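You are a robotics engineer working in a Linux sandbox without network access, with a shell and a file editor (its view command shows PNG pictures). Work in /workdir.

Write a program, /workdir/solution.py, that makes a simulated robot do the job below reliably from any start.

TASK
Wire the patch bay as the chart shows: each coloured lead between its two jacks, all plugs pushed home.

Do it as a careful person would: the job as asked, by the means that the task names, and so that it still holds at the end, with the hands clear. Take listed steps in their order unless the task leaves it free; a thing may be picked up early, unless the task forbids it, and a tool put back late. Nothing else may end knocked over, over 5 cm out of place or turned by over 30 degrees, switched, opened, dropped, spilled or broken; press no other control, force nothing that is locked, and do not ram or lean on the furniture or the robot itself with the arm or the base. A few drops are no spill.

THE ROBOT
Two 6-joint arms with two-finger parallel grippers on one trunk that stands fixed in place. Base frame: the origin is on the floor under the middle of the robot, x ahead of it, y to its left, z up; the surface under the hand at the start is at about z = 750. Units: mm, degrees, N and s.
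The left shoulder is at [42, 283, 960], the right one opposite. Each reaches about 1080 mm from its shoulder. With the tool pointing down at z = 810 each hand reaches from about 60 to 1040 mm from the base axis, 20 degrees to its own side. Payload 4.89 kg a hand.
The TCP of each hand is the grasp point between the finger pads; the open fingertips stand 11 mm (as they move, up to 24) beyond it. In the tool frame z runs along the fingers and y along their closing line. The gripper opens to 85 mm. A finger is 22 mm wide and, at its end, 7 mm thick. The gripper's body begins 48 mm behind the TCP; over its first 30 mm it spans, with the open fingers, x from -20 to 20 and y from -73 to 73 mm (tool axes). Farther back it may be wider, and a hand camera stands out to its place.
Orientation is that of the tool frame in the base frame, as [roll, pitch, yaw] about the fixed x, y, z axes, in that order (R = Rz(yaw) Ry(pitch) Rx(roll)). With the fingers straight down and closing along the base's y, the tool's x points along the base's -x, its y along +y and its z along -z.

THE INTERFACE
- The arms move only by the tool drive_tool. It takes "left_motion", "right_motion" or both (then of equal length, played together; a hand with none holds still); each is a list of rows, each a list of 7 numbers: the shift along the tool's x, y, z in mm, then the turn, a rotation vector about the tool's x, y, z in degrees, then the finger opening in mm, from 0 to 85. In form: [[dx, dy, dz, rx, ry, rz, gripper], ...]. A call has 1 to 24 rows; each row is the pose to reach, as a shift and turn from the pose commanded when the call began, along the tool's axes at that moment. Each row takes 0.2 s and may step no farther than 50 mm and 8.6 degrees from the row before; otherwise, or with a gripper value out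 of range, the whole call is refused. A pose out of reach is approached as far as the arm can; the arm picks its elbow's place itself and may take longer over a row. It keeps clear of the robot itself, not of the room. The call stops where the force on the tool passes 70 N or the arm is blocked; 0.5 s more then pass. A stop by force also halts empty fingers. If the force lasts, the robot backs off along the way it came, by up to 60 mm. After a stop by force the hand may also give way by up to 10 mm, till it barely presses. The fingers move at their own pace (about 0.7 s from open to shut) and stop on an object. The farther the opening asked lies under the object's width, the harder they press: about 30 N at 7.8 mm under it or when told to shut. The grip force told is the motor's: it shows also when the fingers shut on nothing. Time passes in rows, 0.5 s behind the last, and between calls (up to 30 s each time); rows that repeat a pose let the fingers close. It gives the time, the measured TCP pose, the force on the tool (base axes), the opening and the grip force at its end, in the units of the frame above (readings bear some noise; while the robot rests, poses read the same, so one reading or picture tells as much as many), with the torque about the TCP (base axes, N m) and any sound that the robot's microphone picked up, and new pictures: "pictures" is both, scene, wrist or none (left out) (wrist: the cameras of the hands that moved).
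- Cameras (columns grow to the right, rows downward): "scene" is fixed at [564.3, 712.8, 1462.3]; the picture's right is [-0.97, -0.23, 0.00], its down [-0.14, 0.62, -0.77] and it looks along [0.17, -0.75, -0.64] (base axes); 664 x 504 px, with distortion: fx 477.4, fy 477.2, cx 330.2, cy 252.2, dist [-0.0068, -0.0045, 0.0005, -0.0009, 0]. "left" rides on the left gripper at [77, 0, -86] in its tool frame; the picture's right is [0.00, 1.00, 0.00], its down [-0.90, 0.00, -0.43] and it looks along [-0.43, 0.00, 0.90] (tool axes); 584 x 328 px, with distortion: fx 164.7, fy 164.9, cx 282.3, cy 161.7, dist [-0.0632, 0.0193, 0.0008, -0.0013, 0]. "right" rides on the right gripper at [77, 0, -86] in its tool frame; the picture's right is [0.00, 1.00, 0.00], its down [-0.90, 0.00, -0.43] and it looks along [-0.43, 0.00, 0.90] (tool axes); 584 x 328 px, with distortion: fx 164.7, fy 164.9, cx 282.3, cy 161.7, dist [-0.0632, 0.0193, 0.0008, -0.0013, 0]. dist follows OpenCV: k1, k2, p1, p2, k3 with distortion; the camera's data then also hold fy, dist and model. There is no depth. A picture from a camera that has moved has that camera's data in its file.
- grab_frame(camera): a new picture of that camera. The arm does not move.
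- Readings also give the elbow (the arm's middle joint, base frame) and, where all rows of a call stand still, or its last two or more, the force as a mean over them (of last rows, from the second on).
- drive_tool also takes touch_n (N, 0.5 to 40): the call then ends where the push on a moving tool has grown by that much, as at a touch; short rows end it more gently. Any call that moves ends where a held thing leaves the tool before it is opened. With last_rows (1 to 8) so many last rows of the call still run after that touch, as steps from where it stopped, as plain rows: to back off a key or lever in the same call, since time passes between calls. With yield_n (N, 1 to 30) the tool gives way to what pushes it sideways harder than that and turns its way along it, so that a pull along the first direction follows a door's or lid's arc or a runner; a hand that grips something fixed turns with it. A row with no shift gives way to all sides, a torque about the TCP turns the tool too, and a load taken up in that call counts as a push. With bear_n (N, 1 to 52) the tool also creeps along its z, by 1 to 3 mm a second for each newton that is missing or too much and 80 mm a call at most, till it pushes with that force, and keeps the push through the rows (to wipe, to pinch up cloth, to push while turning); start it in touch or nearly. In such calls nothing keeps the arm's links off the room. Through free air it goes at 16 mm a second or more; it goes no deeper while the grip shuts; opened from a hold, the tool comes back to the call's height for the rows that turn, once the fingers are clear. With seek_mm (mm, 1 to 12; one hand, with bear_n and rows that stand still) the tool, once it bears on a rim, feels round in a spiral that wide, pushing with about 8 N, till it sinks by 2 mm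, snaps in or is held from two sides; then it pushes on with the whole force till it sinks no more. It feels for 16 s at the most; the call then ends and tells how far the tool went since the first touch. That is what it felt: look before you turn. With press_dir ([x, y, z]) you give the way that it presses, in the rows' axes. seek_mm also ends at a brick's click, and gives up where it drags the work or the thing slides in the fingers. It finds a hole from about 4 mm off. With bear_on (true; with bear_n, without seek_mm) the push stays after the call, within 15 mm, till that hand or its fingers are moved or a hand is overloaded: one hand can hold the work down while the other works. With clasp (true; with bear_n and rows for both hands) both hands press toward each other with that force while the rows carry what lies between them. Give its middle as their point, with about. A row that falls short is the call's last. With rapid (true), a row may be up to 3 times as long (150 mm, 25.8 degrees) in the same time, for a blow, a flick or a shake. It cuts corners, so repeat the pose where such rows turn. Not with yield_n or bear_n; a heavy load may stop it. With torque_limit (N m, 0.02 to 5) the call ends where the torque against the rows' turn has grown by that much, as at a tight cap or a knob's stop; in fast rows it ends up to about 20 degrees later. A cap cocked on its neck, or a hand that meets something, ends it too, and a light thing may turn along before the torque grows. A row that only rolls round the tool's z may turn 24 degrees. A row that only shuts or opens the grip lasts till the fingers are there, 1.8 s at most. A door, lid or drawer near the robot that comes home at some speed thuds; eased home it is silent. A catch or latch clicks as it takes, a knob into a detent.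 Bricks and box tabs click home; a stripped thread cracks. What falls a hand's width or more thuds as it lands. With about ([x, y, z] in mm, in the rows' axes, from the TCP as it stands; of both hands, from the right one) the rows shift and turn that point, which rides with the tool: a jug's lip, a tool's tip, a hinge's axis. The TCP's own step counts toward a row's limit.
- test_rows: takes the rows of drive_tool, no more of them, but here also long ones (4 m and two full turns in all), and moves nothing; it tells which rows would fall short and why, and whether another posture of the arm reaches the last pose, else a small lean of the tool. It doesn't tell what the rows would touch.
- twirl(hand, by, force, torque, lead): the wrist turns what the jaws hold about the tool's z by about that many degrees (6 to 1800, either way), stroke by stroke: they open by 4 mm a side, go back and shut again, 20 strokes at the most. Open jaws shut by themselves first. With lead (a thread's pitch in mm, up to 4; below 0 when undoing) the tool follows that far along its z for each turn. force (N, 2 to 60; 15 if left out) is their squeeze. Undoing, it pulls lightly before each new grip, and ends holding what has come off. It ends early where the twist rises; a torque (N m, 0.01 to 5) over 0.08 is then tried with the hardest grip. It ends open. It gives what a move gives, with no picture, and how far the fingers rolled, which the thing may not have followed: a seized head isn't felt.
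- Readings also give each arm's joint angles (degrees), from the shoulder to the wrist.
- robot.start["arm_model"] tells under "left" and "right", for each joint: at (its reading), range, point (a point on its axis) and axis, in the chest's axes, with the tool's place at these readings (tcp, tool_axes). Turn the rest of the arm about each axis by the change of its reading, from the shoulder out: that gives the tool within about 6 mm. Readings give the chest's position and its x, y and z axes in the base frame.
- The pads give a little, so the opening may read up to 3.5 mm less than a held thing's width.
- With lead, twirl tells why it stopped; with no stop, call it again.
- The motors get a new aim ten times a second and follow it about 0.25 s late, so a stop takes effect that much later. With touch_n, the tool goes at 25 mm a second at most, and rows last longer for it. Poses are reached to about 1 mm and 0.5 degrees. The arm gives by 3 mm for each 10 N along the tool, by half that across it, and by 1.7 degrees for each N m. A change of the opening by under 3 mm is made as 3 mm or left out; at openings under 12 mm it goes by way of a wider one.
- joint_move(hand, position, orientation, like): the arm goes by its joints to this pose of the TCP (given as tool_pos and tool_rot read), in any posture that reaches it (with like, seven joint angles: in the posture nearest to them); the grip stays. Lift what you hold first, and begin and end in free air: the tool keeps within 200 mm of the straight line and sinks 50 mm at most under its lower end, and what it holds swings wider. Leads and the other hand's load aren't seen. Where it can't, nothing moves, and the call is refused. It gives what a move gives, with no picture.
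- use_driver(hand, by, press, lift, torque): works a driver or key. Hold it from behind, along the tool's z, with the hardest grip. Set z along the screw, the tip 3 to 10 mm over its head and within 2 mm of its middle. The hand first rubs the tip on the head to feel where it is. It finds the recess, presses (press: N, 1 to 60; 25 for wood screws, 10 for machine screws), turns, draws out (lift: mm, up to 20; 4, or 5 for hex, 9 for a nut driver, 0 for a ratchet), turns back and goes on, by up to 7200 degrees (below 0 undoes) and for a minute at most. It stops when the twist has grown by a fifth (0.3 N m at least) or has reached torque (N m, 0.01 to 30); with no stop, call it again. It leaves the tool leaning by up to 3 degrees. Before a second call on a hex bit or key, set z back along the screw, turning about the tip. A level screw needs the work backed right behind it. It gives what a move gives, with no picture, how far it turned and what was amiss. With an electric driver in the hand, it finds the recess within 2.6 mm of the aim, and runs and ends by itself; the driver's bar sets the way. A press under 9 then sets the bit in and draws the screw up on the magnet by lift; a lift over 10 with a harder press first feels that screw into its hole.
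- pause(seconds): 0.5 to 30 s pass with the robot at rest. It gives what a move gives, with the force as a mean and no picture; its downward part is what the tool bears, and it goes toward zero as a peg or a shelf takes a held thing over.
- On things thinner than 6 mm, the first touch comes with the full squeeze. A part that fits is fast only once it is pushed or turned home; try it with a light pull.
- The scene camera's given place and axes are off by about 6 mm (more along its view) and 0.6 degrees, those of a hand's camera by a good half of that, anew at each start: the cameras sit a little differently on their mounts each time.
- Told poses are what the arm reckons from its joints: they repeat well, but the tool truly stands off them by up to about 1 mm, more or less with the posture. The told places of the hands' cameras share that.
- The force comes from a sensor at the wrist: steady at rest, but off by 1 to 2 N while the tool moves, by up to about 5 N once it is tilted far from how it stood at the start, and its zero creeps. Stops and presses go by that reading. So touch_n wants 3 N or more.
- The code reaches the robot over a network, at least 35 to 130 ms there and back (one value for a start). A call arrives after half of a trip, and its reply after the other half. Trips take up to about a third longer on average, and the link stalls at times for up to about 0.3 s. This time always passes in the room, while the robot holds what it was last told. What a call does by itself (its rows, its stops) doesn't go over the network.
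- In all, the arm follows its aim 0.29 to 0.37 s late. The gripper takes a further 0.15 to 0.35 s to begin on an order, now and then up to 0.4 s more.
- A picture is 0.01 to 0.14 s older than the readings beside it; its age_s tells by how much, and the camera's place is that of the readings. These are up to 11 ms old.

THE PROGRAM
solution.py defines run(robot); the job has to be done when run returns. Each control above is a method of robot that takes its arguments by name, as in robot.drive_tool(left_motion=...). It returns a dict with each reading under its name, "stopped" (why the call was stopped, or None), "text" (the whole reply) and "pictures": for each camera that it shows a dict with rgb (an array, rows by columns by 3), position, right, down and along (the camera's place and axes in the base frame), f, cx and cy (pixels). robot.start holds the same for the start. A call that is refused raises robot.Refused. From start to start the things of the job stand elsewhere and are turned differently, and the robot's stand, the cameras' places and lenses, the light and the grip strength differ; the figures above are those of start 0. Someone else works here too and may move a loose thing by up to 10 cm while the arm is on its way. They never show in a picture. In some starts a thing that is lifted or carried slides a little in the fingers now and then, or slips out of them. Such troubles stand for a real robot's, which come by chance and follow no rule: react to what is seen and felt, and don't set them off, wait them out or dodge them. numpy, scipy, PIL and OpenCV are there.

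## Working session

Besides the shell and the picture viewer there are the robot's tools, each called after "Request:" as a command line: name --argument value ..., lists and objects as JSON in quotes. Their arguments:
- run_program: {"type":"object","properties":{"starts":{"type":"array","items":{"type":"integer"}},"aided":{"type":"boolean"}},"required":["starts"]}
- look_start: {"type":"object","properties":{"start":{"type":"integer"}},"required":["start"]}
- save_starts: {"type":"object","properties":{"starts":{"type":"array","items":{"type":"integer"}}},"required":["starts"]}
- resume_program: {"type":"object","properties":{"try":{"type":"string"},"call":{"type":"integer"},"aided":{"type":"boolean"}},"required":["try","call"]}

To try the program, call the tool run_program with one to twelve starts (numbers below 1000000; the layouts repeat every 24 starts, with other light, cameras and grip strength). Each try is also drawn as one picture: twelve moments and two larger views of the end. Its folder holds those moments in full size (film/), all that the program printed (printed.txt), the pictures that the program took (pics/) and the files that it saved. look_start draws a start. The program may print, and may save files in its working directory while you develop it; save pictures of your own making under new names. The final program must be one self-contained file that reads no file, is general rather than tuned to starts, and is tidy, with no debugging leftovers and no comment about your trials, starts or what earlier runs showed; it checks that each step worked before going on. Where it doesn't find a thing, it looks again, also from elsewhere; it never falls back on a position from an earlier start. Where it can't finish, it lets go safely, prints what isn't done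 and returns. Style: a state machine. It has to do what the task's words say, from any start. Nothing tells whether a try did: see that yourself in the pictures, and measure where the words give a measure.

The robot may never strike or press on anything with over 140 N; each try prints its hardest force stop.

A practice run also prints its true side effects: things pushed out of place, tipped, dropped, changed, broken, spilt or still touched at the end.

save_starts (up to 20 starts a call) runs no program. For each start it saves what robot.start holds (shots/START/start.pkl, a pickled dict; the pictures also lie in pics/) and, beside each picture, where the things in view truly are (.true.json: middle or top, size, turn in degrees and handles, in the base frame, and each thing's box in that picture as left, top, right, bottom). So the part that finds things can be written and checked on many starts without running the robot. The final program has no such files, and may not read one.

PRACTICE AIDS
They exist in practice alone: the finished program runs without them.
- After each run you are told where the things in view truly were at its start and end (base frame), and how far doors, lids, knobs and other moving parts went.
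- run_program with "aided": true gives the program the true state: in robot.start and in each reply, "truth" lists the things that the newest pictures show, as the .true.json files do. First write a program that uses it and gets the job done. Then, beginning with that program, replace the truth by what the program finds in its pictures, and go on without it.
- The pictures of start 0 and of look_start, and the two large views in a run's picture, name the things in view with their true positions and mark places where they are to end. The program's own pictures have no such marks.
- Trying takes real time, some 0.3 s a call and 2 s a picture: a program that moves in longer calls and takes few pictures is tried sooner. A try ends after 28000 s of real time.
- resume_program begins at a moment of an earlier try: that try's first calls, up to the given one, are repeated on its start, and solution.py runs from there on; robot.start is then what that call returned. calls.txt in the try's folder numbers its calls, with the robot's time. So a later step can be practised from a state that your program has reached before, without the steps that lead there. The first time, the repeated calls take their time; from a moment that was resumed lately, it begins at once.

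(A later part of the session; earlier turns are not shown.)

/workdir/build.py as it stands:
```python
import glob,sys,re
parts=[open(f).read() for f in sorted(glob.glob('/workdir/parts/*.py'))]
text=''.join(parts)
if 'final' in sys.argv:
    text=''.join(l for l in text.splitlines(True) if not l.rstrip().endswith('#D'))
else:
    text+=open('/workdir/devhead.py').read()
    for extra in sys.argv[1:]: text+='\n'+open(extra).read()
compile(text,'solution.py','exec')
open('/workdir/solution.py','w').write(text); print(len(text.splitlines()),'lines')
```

```bash
cd /workdir && cat tmp/x_abort.py && cat devhead.py && python3 build.py tmp/x_abort.py
```

```text
_MAXSET = 9
_RESUME = None
class _P(_pk.Pickler):
    def persistent_id(self, o):
        if o is _D["robot"]: return "robot"
        if isinstance(o, type) and globals().get(o.__name__) is o and o.__module__ == Job.__module__: return o.__name__
        if isinstance(o, type) and o.__name__ == "Job": return "Job"
class _U(_pk.Unpickler):
    def persistent_load(self, k): return _D["robot"] if k == "robot" else globals()[k]
class Job(Job):
    def recover(self):
        if sum(self.setbacks.values()) >= _MAXSET + _D.get("set0", 0):
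            note("ABORT"); self.work.look(); [self.work.look(a) for a in self.arms]
            return None
        return super().recover()
    def choose_lead(self):
        self.views = []
        for a in self.arms: a.reply = None
        try:
            with open(f"d/state_{_D['calls']}.pkl", "wb") as f: _P(f).dump((self, _D["n"]))
        except Exception as e: note("no snapshot", e)
        return super().choose_lead()
def run(robot):
    _D["robot"] = robot
    watch(robot)
    try:
        if _RESUME and robot.start.get("time_s", 0) > 1:
            job, _D["n"] = _U(open(f"/workdir/runs/{_RESUME[0]}/d/state_{_RESUME[1]}.pkl", "rb")).load(); _D["calls"] = _RESUME[1]
            _D["set0"] = sum(job.setbacks.values())
            job.survey = job.choose_lead
            for k, v in vars(_D.get("fresh", object)).items():
                if not k.startswith("_") and not hasattr(job, k): setattr(job, k, v)
        else:
            job = Job(robot)
        job.run()
    except Exception:
        note("CRASH", _tb.format_exc()); print(_tb.format_exc()[-400:])
    note("END real", round(_tm.time() - _D["t0"]))


import pickle as _pk, time as _tm, os as _os, traceback as _tb
_D = {"t": 0.0, "n": 0, "log": None, "t0": _tm.time(), "calls": 0}
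np.set_printoptions(suppress=True, linewidth=200, legacy="1.25") if np.__version__ >= "2" else np.set_printoptions(suppress=True, linewidth=200)
def note(*a):
    if _D["log"] is None: _D["log"] = open("log.txt", "w")
    print(f"[{_D['t']:6.1f} c{_D['calls']} p{_D['n']}]", *a, file=_D["log"], flush=True)
def watch(robot):
    for name in ("drive_tool", "grab_frame", "pause"):
        def wrapped(*a, _f=getattr(robot, name), **k):
            r = _f(*a, **k); _D["t"] = r.get("time_s", _D["t"]); _D["calls"] += 1
            if r.get("stopped") and "touch_n" not in k: note("    STOPPED", r["stopped"])
            return r
        setattr(robot, name, wrapped)
def _truth(truth, col):
    out = []
    for t in truth or []:
        if t["name"] == col + " plug":
            y = np.radians(t["yaw"]); ti = np.radians(t["tilt"])
            a = np.array([np.sin(y) * np.sin(ti), -np.cos(y) * np.sin(ti), -np.cos(ti)])
            out.append((np.array(t["centre"]) - 9 * a, a))
    return out
def against(p, view, colour):
    truth = _truth(getattr(view, "truth", None), colour)
    if not truth: return "-"
    c, a = min(truth, key=lambda q: np.linalg.norm(q[0] - p.centre)); d = p.centre - c; al = d @ a
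    return f"TRUE along {al:.1f} off {(d - al * a).round(1)} ang {angle_between(a, p.axis):.1f}"
def dump(view, reply, arm, space):
    _D["n"] += 1; view.n = _D["n"]; view.truth = reply.get("truth"); _os.makedirs("d", exist_ok=True)
    d = {k: v for k, v in reply["pictures"][view.camera.name].items() if k != "rgb"}
    d.update(truth=view.truth, cam=view.camera.name, mount=view.camera.mount.copy(), gain=view.camera.gain, mat_level=view.camera.mat_level,
             arms={a.name: (a.p, a.R, a.width) for a in space.arms}, seated=dict(space.seated),
             sags={c: (s.bends, s.doubt) for c, s in space.sags.items()}, loose={c: (p.centre, p.axis, p.score) for c, p in space.loose.items()},
             lying={c: (l.cord, [(p.centre, p.axis) for p in l.plugs]) for c, l in space.lying.items()},
             bay=space.bay and (space.bay.centre, space.bay.yaw), chart=space.chart and (space.chart.foot, space.chart.yaw), table=vars(space.table))
    _pk.dump(d, open(f"d/{view.n:03d}.pkl", "wb"))
    cv2.imwrite(f"d/{view.n:03d}.png", reply["pictures"][view.camera.name]["rgb"][..., ::-1])
def show(views, space):
    for v in views:
        im = np.ascontiguousarray((np.clip(v.rgb, 0, 1) * 255).astype(np.uint8)[..., ::-1])
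        px = lambda p: tuple(np.clip(v.project(p), -5000, 5000).round().astype(int).tolist())
        ps = list(space.loose.values())
        for l in space.lying.values():
            for b in l.cord: cv2.circle(im, px(b[:3]), 1, (255, 0, 255), -1)
            ps += l.plugs
        for c in set(space.seated.values()):
            for b in space.cord(c): cv2.circle(im, px(b[:3]), 1, (255, 0, 255), -1)
        for p in ps:
            cv2.line(im, px(p.at(-16.)), px(p.at(16.)), (255, 255, 0), 1); cv2.circle(im, px(p.at(TIP)), 2, (0, 255, 255), 1)
        cv2.imwrite(f"d/o{v.n:03d}.jpg", im)
2722 lines
```

Request:
run_program --starts '[1,2,3,4,5,7,8,12,19,20,22,23]' --aided true

```text
start 1: the program ran to its end; ended at 2297 s after 1026 calls; force stops 0; side effects: none; picture: runs/018_start1/film.png
truly, at the start (base frame, mm): red lead middle [651.0, 119.0, 762.0]; red plug middle [690.0, 203.0, 757.0], turned 144.0 degrees; red plug middle [722.0, 180.0, 757.0], turned 144.0 degrees; blue lead middle [916.0, -446.0, 754.0]; blue plug middle [1007.0, -470.0, 757.0], turned 59.0 degrees; blue plug middle [989.0, -506.0, 757.0], turned 64.0 degrees; yellow lead middle [807.0, -459.0, 762.0]; yellow plug middle [897.0, -435.0, 757.0], turned 117.0 degrees; yellow plug middle [900.0, -475.0, 757.0], turned 85.0 degrees; green lead middle [919.0, 322.0, 762.0]; green plug middle [837.0, 286.0, 757.0], turned -77.0 degrees; green plug middle [828.0, 298.0, 757.0], turned -63.0 degrees; white lead middle [895.0, 188.0, 762.0]; white plug middle [803.0, 191.0, 757.0], turned -103.0 degrees; white plug middle [811.0, 230.0, 757.0], turned -103.0 degrees; purple lead middle [671.0, -344.0, 762.0]
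truly, at the end (base frame, mm): red lead middle [899.0, 29.0, 899.0]; red plug middle [926.0, 50.0, 809.0], turned 48.0 degrees; red plug middle [858.0, 19.0, 810.0], turned 131.0 degrees; blue lead middle [894.0, 40.0, 900.0]; blue plug middle [921.0, 11.0, 810.0], turned 87.0 degrees; blue plug middle [863.0, 58.0, 809.0], turned 105.0 degrees; yellow lead middle [881.0, -42.0, 901.0]; yellow plug middle [916.0, -29.0, 810.0], turned 45.0 degrees; yellow plug middle [848.0, -60.0, 809.0], turned -18.0 degrees; green lead middle [872.0, -103.0, 900.0]; green plug middle [911.0, -69.0, 809.0], turned 59.0 degrees; green plug middle [837.0, -140.0, 810.0], turned 59.0 degrees; white lead middle [878.0, -113.0, 900.0]; white plug middle [906.0, -109.0, 809.0], turned 43.0 degrees; white plug middle [843.0, -100.0, 809.0], turned 9.0 degrees; purple lead middle [864.0, -209.0, 900.0]

start 2: the program ran to its end; ended at 2357 s after 1091 calls; force stops 0; side effects: none; picture: runs/018_start2/film.png
truly, at the start (base frame, mm): red lead middle [660.0, 152.0, 762.0]; red plug middle [641.0, 243.0, 757.0], turned 180.0 degrees; red plug middle [681.0, 244.0, 757.0], turned 180.0 degrees; blue lead middle [836.0, -457.0, 762.0]; blue plug middle [928.0, -450.0, 757.0], turned 82.0 degrees; blue plug middle [923.0, -490.0, 757.0], turned 82.0 degrees; yellow lead middle [834.0, -360.0, 755.0]; yellow plug middle [928.0, -365.0, 757.0], turned 73.0 degrees; yellow plug middle [919.0, -405.0, 757.0], turned 74.0 degrees; green lead middle [805.0, 350.0, 760.0]; green plug middle [713.0, 370.0, 757.0], turned -114.0 degrees; green plug middle [731.0, 411.0, 759.0], turned -126.0 degrees; white lead middle [943.0, 185.0, 762.0]; white plug middle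 [851.0, 203.0, 757.0], turned -112.0 degrees; white plug middle [865.0, 240.0, 757.0], turned -112.0 degrees; purple lead middle [724.0, -364.0, 762.0]
truly, at the end (base frame, mm): red lead middle [835.0, 58.0, 901.0]; red plug middle [865.0, 83.0, 810.0], turned 65.0 degrees; red plug middle [810.0, 32.0, 809.0], turned 82.0 degrees; blue lead middle [840.0, 53.0, 900.0]; blue plug middle [873.0, 44.0, 810.0], turned 46.0 degrees; blue plug middle [803.0, 71.0, 809.0], turned 28.0 degrees; yellow lead middle [850.0, -17.0, 901.0]; yellow plug middle [880.0, 4.0, 810.0], turned 67.0 degrees; yellow plug middle [824.0, -47.0, 809.0], turned 55.0 degrees; green lead middle [861.0, -76.0, 899.0]; green plug middle [887.0, -35.0, 810.0], turned 47.0 degrees; green plug middle [839.0, -125.0, 809.0], turned 7.0 degrees; white lead middle [867.0, -86.0, 901.0]; white plug middle [895.0, -74.0, 810.0], turned 62.0 degrees; white plug middle [832.0, -86.0, 809.0], turned 62.0 degrees; purple lead middle [884.0, -180.0, 900.0]

start 3: the program ran to its end; ended at 2352 s after 1114 calls; force stops 0; side effects: none; picture: runs/018_start3/film.png
truly, at the start (base frame, mm): red lead middle [279.0, 574.0, 762.0]; red plug middle [228.0, 651.0, 757.0], turned -158.0 degrees; red plug middle [265.0, 666.0, 757.0], turned -157.0 degrees; blue lead middle [921.0, 194.0, 762.0]; blue plug middle [945.0, 284.0, 757.0], turned 153.0 degrees; blue plug middle [981.0, 266.0, 757.0], turned 153.0 degrees; yellow lead middle [810.0, 245.0, 762.0]; yellow plug middle [863.0, 320.0, 757.0], turned 133.0 degrees; yellow plug middle [891.0, 292.0, 757.0], turned 133.0 degrees; green lead middle [375.0, 872.0, 762.0]; green plug middle [322.0, 796.0, 757.0], turned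 -46.0 degrees; green plug middle [294.0, 824.0, 757.0], turned -46.0 degrees; white lead middle [398.0, 815.0, 761.0]; white plug middle [377.0, 724.0, 757.0], turned -23.0 degrees; white plug middle [340.0, 739.0, 757.0], turned -23.0 degrees; purple lead middle [798.0, 309.0, 762.0]
truly, at the end (base frame, mm): red lead middle [562.0, 646.0, 900.0]; red plug middle [557.0, 609.0, 810.0], turned 8.0 degrees; red plug middle [582.0, 681.0, 809.0], turned -86.0 degrees; blue lead middle [575.0, 641.0, 899.0]; blue plug middle [607.0, 649.0, 809.0], turned 108.0 degrees; blue plug middle [532.0, 641.0, 810.0], turned 91.0 degrees; yellow lead middle [614.0, 587.0, 899.0]; yellow plug middle [632.0, 618.0, 809.0], turned 95.0 degrees; yellow plug middle [607.0, 547.0, 809.0], turned 6.0 degrees; green lead middle [667.0, 537.0, 898.0]; green plug middle [657.0, 587.0, 809.0], turned 109.0 degrees; green plug middle [657.0, 485.0, 809.0], turned 107.0 degrees; white lead middle [662.0, 532.0, 900.0]; white plug middle [682.0, 555.0, 810.0], turned 109.0 degrees; white plug middle [632.0, 516.0, 809.0], turned 112.0 degrees; purple lead middle [727.0, 454.0, 900.0]

start 4: the program ran to its end; ended at 2471 s after 1161 calls; force stops 0; side effects: none; picture: runs/018_start4/film.png
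truly, at the start (base frame, mm): red lead middle [630.0, 243.0, 762.0]; red plug middle [663.0, 330.0, 757.0], turned 148.0 degrees; red plug middle [697.0, 309.0, 757.0], turned 148.0 degrees; blue lead middle [695.0, -524.0, 762.0]; blue plug middle [788.0, -519.0, 757.0], turned 81.0 degrees; blue plug middle [783.0, -558.0, 757.0], turned 81.0 degrees; yellow lead middle [859.0, -411.0, 762.0]; yellow plug middle [952.0, -414.0, 757.0], turned 77.0 degrees; yellow plug middle [943.0, -453.0, 757.0], turned 77.0 degrees; green lead middle [882.0, 301.0, 761.0]; green plug middle [790.0, 285.0, 757.0], turned -91.0 degrees; green plug middle [790.0, 325.0, 757.0], turned -91.0 degrees; white lead middle [831.0, 229.0, 761.0]; white plug middle [750.0, 183.0, 757.0], turned -71.0 degrees; white plug middle [736.0, 221.0, 757.0], turned -71.0 degrees; purple lead middle [617.0, -357.0, 762.0]
truly, at the end (base frame, mm): red lead middle [826.0, 63.0, 900.0]; red plug middle [794.0, 38.0, 810.0], turned -12.0 degrees; red plug middle [851.0, 88.0, 809.0], turned -115.0 degrees; blue lead middle [820.0, 58.0, 898.0]; blue plug middle [857.0, 49.0, 809.0], turned 70.0 degrees; blue plug middle [788.0, 77.0, 809.0], turned 71.0 degrees; yellow lead middle [838.0, -19.0, 901.0]; yellow plug middle [864.0, 9.0, 810.0], turned 49.0 degrees; yellow plug middle [808.0, -41.0, 810.0], turned 30.0 degrees; green lead middle [855.0, -79.0, 899.0]; green plug middle [871.0, -31.0, 810.0], turned 79.0 degrees; green plug middle [821.0, -120.0, 809.0], turned 76.0 degrees; white lead middle [846.0, -80.0, 900.0]; white plug middle [877.0, -70.0, 809.0], turned 75.0 degrees; white plug middle [814.0, -80.0, 809.0], turned 42.0 degrees; purple lead middle [865.0, -178.0, 901.0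]

start 5: the program ran to its end; ended at 2742 s after 1387 calls; force stops 0; side effects: none; picture: runs/018_start5/film.png
truly, at the start (base frame, mm): red lead middle [782.0, 111.0, 762.0]; red plug middle [726.0, 184.0, 757.0], turned -154.0 degrees; red plug middle [761.0, 202.0, 757.0], turned -154.0 degrees; blue lead middle [846.0, -563.0, 762.0]; blue plug middle [926.0, -514.0, 757.0], turned 109.0 degrees; blue plug middle [940.0, -552.0, 757.0], turned 109.0 degrees; yellow lead middle [694.0, -426.0, 762.0]; yellow plug middle [786.0, -433.0, 757.0], turned 74.0 degrees; yellow plug middle [776.0, -471.0, 757.0], turned 74.0 degrees; green lead middle [932.0, 302.0, 762.0]; green plug middle [840.0, 285.0, 757.0], turned -91.0 degrees; green plug middle [840.0, 325.0, 757.0], turned -91.0 degrees; white lead middle [940.0, 183.0, 762.0]; white plug middle [864.0, 130.0, 757.0], turned -66.0 degrees; white plug middle [847.0, 166.0, 757.0], turned -66.0 degrees; purple lead middle [874.0, -388.0, 762.0]
truly, at the end (base frame, mm): red lead middle [860.0, 8.0, 899.0]; red plug middle [876.0, 41.0, 809.0], turned 50.0 degrees; red plug middle [825.0, -15.0, 809.0], turned 121.0 degrees; blue lead middle [848.0, 13.0, 899.0]; blue plug middle [887.0, 3.0, 809.0], turned 62.0 degrees; blue plug middle [814.0, 24.0, 810.0], turned 47.0 degrees; yellow lead middle [869.0, -54.0, 899.0]; yellow plug middle [898.0, -36.0, 810.0], turned 42.0 degrees; yellow plug middle [847.0, -92.0, 811.0], turned -33.0 degrees; green lead middle [898.0, -125.0, 898.0]; green plug middle [909.0, -75.0, 809.0], turned 61.0 degrees; green plug middle [869.0, -169.0, 809.0], turned 58.0 degrees; white lead middle [890.0, -127.0, 901.0]; white plug middle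 [920.0, -113.0, 810.0], turned 62.0 degrees; white plug middle [858.0, -130.0, 809.0], turned 71.0 degrees; purple lead middle [921.0, -221.0, 900.0]

start 7: the program ran to its end; ended at 2723 s after 1314 calls; force stops 0; side effects: none; picture: runs/018_start7/film.png
truly, at the start (base frame, mm): red lead middle [750.0, 134.0, 762.0]; red plug middle [713.0, 219.0, 757.0], turned -168.0 degrees; red plug middle [752.0, 228.0, 757.0], turned -167.0 degrees; blue lead middle [910.0, -480.0, 755.0]; blue plug middle [986.0, -425.0, 757.0], turned 112.0 degrees; blue plug middle [1004.0, -462.0, 757.0], turned 113.0 degrees; yellow lead middle [828.0, -504.0, 760.0]; yellow plug middle [915.0, -537.0, 757.0], turned 62.0 degrees; yellow plug middle [885.0, -583.0, 759.0], turned 37.0 degrees; green lead middle [938.0, 305.0, 763.0]; green plug middle [843.0, 286.0, 757.0], turned -91.0 degrees; green plug middle [855.0, 357.0, 757.0], turned -106.0 degrees; white lead middle [911.0, 194.0, 762.0]; white plug middle [819.0, 182.0, 757.0], turned -94.0 degrees; white plug middle [821.0, 222.0, 757.0], turned -93.0 degrees; purple lead middle [679.0, -302.0, 762.0]
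truly, at the end (base frame, mm): red lead middle [863.0, 38.0, 899.0]; red plug middle [883.0, 69.0, 809.0], turned 65.0 degrees; red plug middle [829.0, 17.0, 809.0], turned 89.0 degrees; blue lead middle [857.0, 49.0, 900.0]; blue plug middle [891.0, 30.0, 809.0], turned 84.0 degrees; blue plug middle [821.0, 56.0, 809.0], turned 82.0 degrees; yellow lead middle [873.0, -31.0, 900.0]; yellow plug middle [900.0, -9.0, 809.0], turned 45.0 degrees; yellow plug middle [845.0, -61.0, 810.0], turned -14.0 degrees; green lead middle [892.0, -98.0, 898.0]; green plug middle [908.0, -49.0, 809.0], turned 59.0 degrees; green plug middle [861.0, -139.0, 809.0], turned 47.0 degrees; white lead middle [883.0, -99.0, 901.0]; white plug middle [916.0, -88.0, 810.0], turned 47.0 degrees; white plug middle [853.0, -100.0, 809.0], turned 40.0 degrees; purple lead middle [910.0, -198.0, 900.0]

start 8: the program ran to its end; ended at 2284 s after 1083 calls; force stops 0; side effects: none; picture: runs/018_start8/film.png
truly, at the start (base frame, mm): red lead middle [596.0, 72.0, 762.0]; red plug middle [609.0, 164.0, 757.0], turned 161.0 degrees; red plug middle [647.0, 152.0, 757.0], turned 161.0 degrees; blue lead middle [868.0, -486.0, 762.0]; blue plug middle [952.0, -524.0, 757.0], turned 55.0 degrees; blue plug middle [930.0, -557.0, 757.0], turned 55.0 degrees; yellow lead middle [879.0, -455.0, 761.0]; yellow plug middle [961.0, -411.0, 757.0], turned 107.0 degrees; yellow plug middle [973.0, -449.0, 757.0], turned 108.0 degrees; green lead middle [882.0, 303.0, 762.0]; green plug middle [790.0, 285.0, 757.0], turned -91.0 degrees; green plug middle [790.0, 325.0, 757.0], turned -91.0 degrees; white lead middle [944.0, 237.0, 762.0]; white plug middle [881.0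, 168.0, 757.0], turned -54.0 degrees; white plug middle [857.0, 201.0, 757.0], turned -54.0 degrees; purple lead middle [700.0, -352.0, 762.0]
truly, at the end (base frame, mm): red lead middle [876.0, 12.0, 900.0]; red plug middle [911.0, 28.0, 810.0], turned 36.0 degrees; red plug middle [839.0, 8.0, 809.0], turned 31.0 degrees; blue lead middle [872.0, 16.0, 899.0]; blue plug middle [900.0, -11.0, 809.0], turned 35.0 degrees; blue plug middle [850.0, 46.0, 809.0], turned 6.0 degrees; yellow lead middle [849.0, -45.0, 899.0]; yellow plug middle [815.0, -68.0, 809.0], turned 171.0 degrees; yellow plug middle [888.0, -49.0, 810.0], turned -145.0 degrees; green lead middle [839.0, -122.0, 898.0]; green plug middle [876.0, -87.0, 809.0], turned 28.0 degrees; green plug middle [792.0, -145.0, 809.0], turned 12.0 degrees; white lead middle [830.0, -118.0, 901.0]; white plug middle [864.0, -125.0, 809.0], turned 4.0 degrees; white plug middle [803.0, -107.0, 809.0], turned -5.0 degrees; purple lead middle [807.0, -220.0, 900.0]

start 12: the program ran to its end; ended at 2594 s after 1219 calls; force stops 0; side effects: none; picture: runs/018_start12/film.png
truly, at the start (base frame, mm): red lead middle [622.0, 89.0, 762.0]; red plug middle [645.0, 179.0, 757.0], turned 154.0 degrees; red plug middle [681.0, 162.0, 757.0], turned 154.0 degrees; blue lead middle [847.0, -494.0, 762.0]; blue plug middle [940.0, -487.0, 757.0], turned 83.0 degrees; blue plug middle [936.0, -526.0, 757.0], turned 83.0 degrees; yellow lead middle [655.0, -484.0, 762.0]; yellow plug middle [748.0, -483.0, 757.0], turned 79.0 degrees; yellow plug middle [741.0, -522.0, 757.0], turned 79.0 degrees; green lead middle [790.0, 276.0, 762.0]; green plug middle [699.0, 261.0, 757.0], turned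 -92.0 degrees; green plug middle [699.0, 301.0, 757.0], turned -92.0 degrees; white lead middle [964.0, 157.0, 762.0]; white plug middle [874.0, 136.0, 757.0], turned -88.0 degrees; white plug middle [872.0, 176.0, 757.0], turned -88.0 degrees; purple lead middle [698.0, -344.0, 762.0]
truly, at the end (base frame, mm): red lead middle [889.0, 16.0, 900.0]; red plug middle [923.0, 27.0, 810.0], turned 49.0 degrees; red plug middle [853.0, -1.0, 809.0], turned 143.0 degrees; blue lead middle [889.0, 1.0, 897.0]; blue plug middle [916.0, -12.0, 810.0], turned 50.0 degrees; blue plug middle [860.0, 38.0, 809.0], turned 47.0 degrees; yellow lead middle [878.0, -71.0, 900.0]; yellow plug middle [909.0, -52.0, 810.0], turned 50.0 degrees; yellow plug middle [839.0, -79.0, 809.0], turned 81.0 degrees; green lead middle [862.0, -122.0, 899.0]; green plug middle [902.0, -91.0, 810.0], turned 63.0 degrees; green plug middle [825.0, -158.0, 809.0], turned 53.0 degrees; white lead middle [867.0, -134.0, 901.0]; white plug middle [895.0, -130.0, 809.0], turned 29.0 degrees; white plug middle [832.0, -119.0, 811.0], turned 15.0 degrees; purple lead middle [850.0, -231.0, 900.0]

start 19: the program ran to its end; ended at 2475 s after 1145 calls; force stops 0; side effects: none; picture: runs/018_start19/film.png
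truly, at the start (base frame, mm): red lead middle [654.0, 38.0, 762.0]; red plug middle [641.0, 130.0, 757.0], turned 176.0 degrees; red plug middle [681.0, 128.0, 757.0], turned 176.0 degrees; blue lead middle [882.0, -628.0, 762.0]; blue plug middle [960.0, -577.0, 757.0], turned 111.0 degrees; blue plug middle [975.0, -614.0, 757.0], turned 111.0 degrees; yellow lead middle [850.0, -519.0, 762.0]; yellow plug middle [937.0, -485.0, 757.0], turned 100.0 degrees; yellow plug middle [945.0, -524.0, 757.0], turned 100.0 degrees; green lead middle [882.0, 252.0, 762.0]; green plug middle [790.0, 235.0, 757.0], turned -91.0 degrees; green plug middle [790.0, 275.0, 757.0], turned -91.0 degrees; white lead middle [943.0, 215.0, 762.0]; white plug middle [875.0, 151.0, 757.0], turned -58.0 degrees; white plug middle [853.0, 184.0, 757.0], turned -58.0 degrees; purple lead middle [613.0, -395.0, 762.0]
truly, at the end (base frame, mm): red lead middle [810.0, 18.0, 900.0]; red plug middle [831.0, 49.0, 809.0], turned 51.0 degrees; red plug middle [778.0, -4.0, 809.0], turned 80.0 degrees; blue lead middle [802.0, 27.0, 899.0]; blue plug middle [840.0, 10.0, 810.0], turned 52.0 degrees; blue plug middle [769.0, 35.0, 809.0], turned -3.0 degrees; yellow lead middle [824.0, -56.0, 900.0]; yellow plug middle [849.0, -29.0, 809.0], turned 66.0 degrees; yellow plug middle [796.0, -82.0, 809.0], turned 42.0 degrees; green lead middle [844.0, -117.0, 899.0]; green plug middle [858.0, -68.0, 810.0], turned 76.0 degrees; green plug middle [814.0, -159.0, 809.0], turned 72.0 degrees; white lead middle [834.0, -118.0, 901.0]; white plug middle [867.0, -107.0, 810.0], turned 62.0 degrees; white plug middle [805.0, -121.0, 809.0], turned 23.0 degrees; purple lead middle [857.0, -212.0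, 900.0]

start 20: the program ran to its end; ended at 2571 s after 1198 calls; force stops 0; side effects: none; picture: runs/018_start20/film.png
truly, at the start (base frame, mm): red lead middle [724.0, 232.0, 762.0]; red plug middle [668.0, 306.0, 757.0], turned -154.0 degrees; red plug middle [704.0, 324.0, 757.0], turned -154.0 degrees; blue lead middle [892.0, -543.0, 762.0]; blue plug middle [979.0, -511.0, 757.0], turned 97.0 degrees; blue plug middle [985.0, -551.0, 757.0], turned 98.0 degrees; yellow lead middle [887.0, -391.0, 754.0]; yellow plug middle [980.0, -412.0, 757.0], turned 60.0 degrees; yellow plug middle [962.0, -447.0, 757.0], turned 60.0 degrees; green lead middle [932.0, 302.0, 762.0]; green plug middle [840.0, 285.0, 757.0], turned -91.0 degrees; green plug middle [840.0, 325.0, 757.0], turned -91.0 degrees; white lead middle [914.0, 208.0, 762.0]; white plug middle [853.0, 138.0, 757.0], turned -53.0 degrees; white plug middle [828.0, 169.0, 757.0], turned -53.0 degrees; purple lead middle [804.0, -331.0, 762.0]
truly, at the end (base frame, mm): red lead middle [882.0, 20.0, 899.0]; red plug middle [905.0, 43.0, 809.0], turned 65.0 degrees; red plug middle [841.0, 3.0, 810.0], turned 166.0 degrees; blue lead middle [871.0, 20.0, 900.0]; blue plug middle [905.0, 3.0, 809.0], turned 47.0 degrees; blue plug middle [841.0, 43.0, 809.0], turned 13.0 degrees; yellow lead middle [866.0, -47.0, 898.0]; yellow plug middle [905.0, -37.0, 809.0], turned 86.0 degrees; yellow plug middle [842.0, -77.0, 809.0], turned 66.0 degrees; green lead middle [873.0, -116.0, 899.0]; green plug middle [906.0, -77.0, 809.0], turned 58.0 degrees; green plug middle [842.0, -157.0, 809.0], turned 41.0 degrees; white lead middle [878.0, -123.0, 901.0]; white plug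 middle [906.0, -117.0, 809.0], turned 62.0 degrees; white plug middle [842.0, -117.0, 810.0], turned 61.0 degrees; purple lead middle [878.0, -223.0, 901.0]

start 22: the program ran to its end; ended at 2478 s after 1179 calls; force stops 0; side effects: none; picture: runs/018_start22/film.png
truly, at the start (base frame, mm): red lead middle [717.0, 201.0, 762.0]; red plug middle [671.0, 281.0, 757.0], turned -162.0 degrees; red plug middle [709.0, 295.0, 757.0], turned -162.0 degrees; blue lead middle [795.0, -517.0, 762.0]; blue plug middle [888.0, -519.0, 757.0], turned 78.0 degrees; blue plug middle [880.0, -559.0, 757.0], turned 78.0 degrees; yellow lead middle [768.0, -458.0, 762.0]; yellow plug middle [858.0, -436.0, 757.0], turned 93.0 degrees; yellow plug middle [861.0, -476.0, 757.0], turned 94.0 degrees; green lead middle [932.0, 302.0, 762.0]; green plug middle [840.0, 285.0, 757.0], turned -91.0 degrees; green plug middle [840.0, 325.0, 757.0], turned -91.0 degrees; white lead middle [1028.0, 183.0, 762.0]; white plug middle [943.0, 147.0, 757.0], turned -78.0 degrees; white plug middle [934.0, 186.0, 757.0], turned -78.0 degrees; purple lead middle [799.0, -294.0, 762.0]
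truly, at the end (base frame, mm): red lead middle [862.0, 38.0, 900.0]; red plug middle [892.0, 55.0, 809.0], turned 64.0 degrees; red plug middle [830.0, 12.0, 810.0], turned 176.0 degrees; blue lead middle [866.0, 21.0, 896.0]; blue plug middle [894.0, 15.0, 810.0], turned 74.0 degrees; blue plug middle [829.0, 52.0, 809.0], turned 49.0 degrees; yellow lead middle [868.0, -49.0, 900.0]; yellow plug middle [895.0, -25.0, 809.0], turned 63.0 degrees; yellow plug middle [833.0, -67.0, 809.0], turned 41.0 degrees; green lead middle [874.0, -111.0, 898.0]; green plug middle [897.0, -65.0, 809.0], turned 71.0 degrees; green plug middle [836.0, -147.0, 809.0], turned 76.0 degrees; white lead middle [865.0, -111.0, 901.0]; white plug middle [898.0, -105.0, 809.0], turned 62.0 degrees; white plug middle [835.0, -107.0, 809.0], turned 22.0 degrees; purple lead middle [873.0, -213.0, 901.0]

start 23: the program ran to its end; ended at 2441 s after 1175 calls; force stops 0; side effects: none; picture: runs/018_start23/film.png
truly, at the start (base frame, mm): red lead middle [714.0, 207.0, 762.0]; red plug middle [668.0, 288.0, 757.0], turned -161.0 degrees; red plug middle [705.0, 301.0, 757.0], turned -161.0 degrees; blue lead middle [662.0, -425.0, 762.0]; blue plug middle [748.0, -458.0, 757.0], turned 58.0 degrees; blue plug middle [728.0, -492.0, 757.0], turned 58.0 degrees; yellow lead middle [775.0, -403.0, 762.0]; yellow plug middle [867.0, -417.0, 757.0], turned 70.0 degrees; yellow plug middle [853.0, -455.0, 757.0], turned 70.0 degrees; green lead middle [884.0, 347.0, 762.0]; green plug middle [790.0, 335.0, 757.0], turned -97.0 degrees; green plug middle [799.0, 398.0, 757.0], turned -103.0 degrees; white lead middle [923.0, 280.0, 762.0]; white plug middle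 [833.0, 257.0, 757.0], turned -87.0 degrees; white plug middle [830.0, 297.0, 757.0], turned -87.0 degrees; purple lead middle [753.0, -271.0, 762.0]
truly, at the end (base frame, mm): red lead middle [864.0, 134.0, 900.0]; red plug middle [894.0, 152.0, 809.0], turned 66.0 degrees; red plug middle [834.0, 106.0, 809.0], turned -177.0 degrees; blue lead middle [870.0, 116.0, 896.0]; blue plug middle [898.0, 112.0, 809.0], turned 52.0 degrees; blue plug middle [830.0, 146.0, 809.0], turned 49.0 degrees; yellow lead middle [872.0, 51.0, 901.0]; yellow plug middle [901.0, 72.0, 810.0], turned 33.0 degrees; yellow plug middle [842.0, 27.0, 809.0], turned -13.0 degrees; green lead middle [885.0, -15.0, 898.0]; green plug middle [905.0, 32.0, 809.0], turned 48.0 degrees; green plug middle [849.0, -53.0, 809.0], turned 22.0 degrees; white lead middle [876.0, -14.0, 901.0]; white plug middle [909.0, -7.0, 809.0], turned 35.0 degrees; white plug middle [845.0, -13.0, 809.0], turned 27.0 degrees; purple lead middle [892.0, -116.0, 900.0]
```

```bash
cd /workdir && for d in runs/018_start*; do echo "== $d"; cat $d/printed.txt | tail -5; done; cat tmp/sb; tmp/sb 018
```

```text
== runs/018_start1
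== runs/018_start12
== runs/018_start19
== runs/018_start2
== runs/018_start20
== runs/018_start22
== runs/018_start23
== runs/018_start3
== runs/018_start4
== runs/018_start5
== runs/018_start7
== runs/018_start8
#!/usr/bin/env python3
import sys,glob,re,itertools
for d in sorted(glob.glob(f'/workdir/runs/{sys.argv[1]}*'),key=lambda d:int(d.split('start')[-1].split('_')[0])):
    L=open(d+'/log.txt').read().splitlines(); st=''; out=[]; snaps=0
    for l in L:
        m=re.match(r'\[ *([\d.]+) c(\d+) p(\d+)\] (.*)',l)
        if not m: continue
        if m[4].startswith('STATE'): st=m[4][6:]
        if 'snap' in m[4] and 'sound' in m[4]: snaps+=1
        if m[4].startswith(('SETBACK','CRASH','ABORT')) or 'tug ' in m[4] or 'STOPPED' in m[4] or ('sound' in m[4] and 'snap' not in m[4]): out.append((f"{st}: {m[4].replace('SETBACK ','').replace('the ','').strip()[:48]}",m[3]))
    print(d.split('/')[-1],'snaps',snaps,L[-1][1:7].strip(),'s',L[-1].split('] ')[-1])
    for k,g in itertools.groupby(out,key=lambda o:o[0]): print('   ',k,'p'+','.join(o[1] for o in g))
018_start1 snaps 14 2296.5 s END real 2497
018_start2 snaps 14 2357.0 s END real 2501
018_start3 snaps 14 2351.7 s END real 2441
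    bring_first red: tug stopped in row 24 (left hand): force on tool p20
    bring_first red: tug stopped in row 14 (left hand): force on tool p20
    bring_first red: tug stopped in row 11 (left hand): force on tool p20
    bring_first red: a cord holds hand back p20
    check_second blue: no free way was found p131
018_start4 snaps 14 2470.8 s END real 2599
018_start5 snaps 14 2742.1 s END real 3009
    seat_plug yellow: plug does not find its jack p176
018_start7 snaps 14 2723.1 s END real 2968
    seat_plug blue: plug does not find its jack p199
018_start8 snaps 14 2284.2 s END real 2516
018_start12 snaps 14 2594.2 s END real 2831
    seat_plug yellow: plug does not find its jack p185
018_start19 snaps 14 2475.0 s END real 2642
    take_second blue: fingers stopped at 3 mm p176
018_start20 snaps 14 2571.0 s END real 2740
    take_second blue: tug stopped in row 14 (right hand): force on too p213
    take_second blue: a cord holds hand back p213
018_start22 snaps 14 2478.0 s END real 2675
018_start23 snaps 14 2441.1 s END real 2772
```

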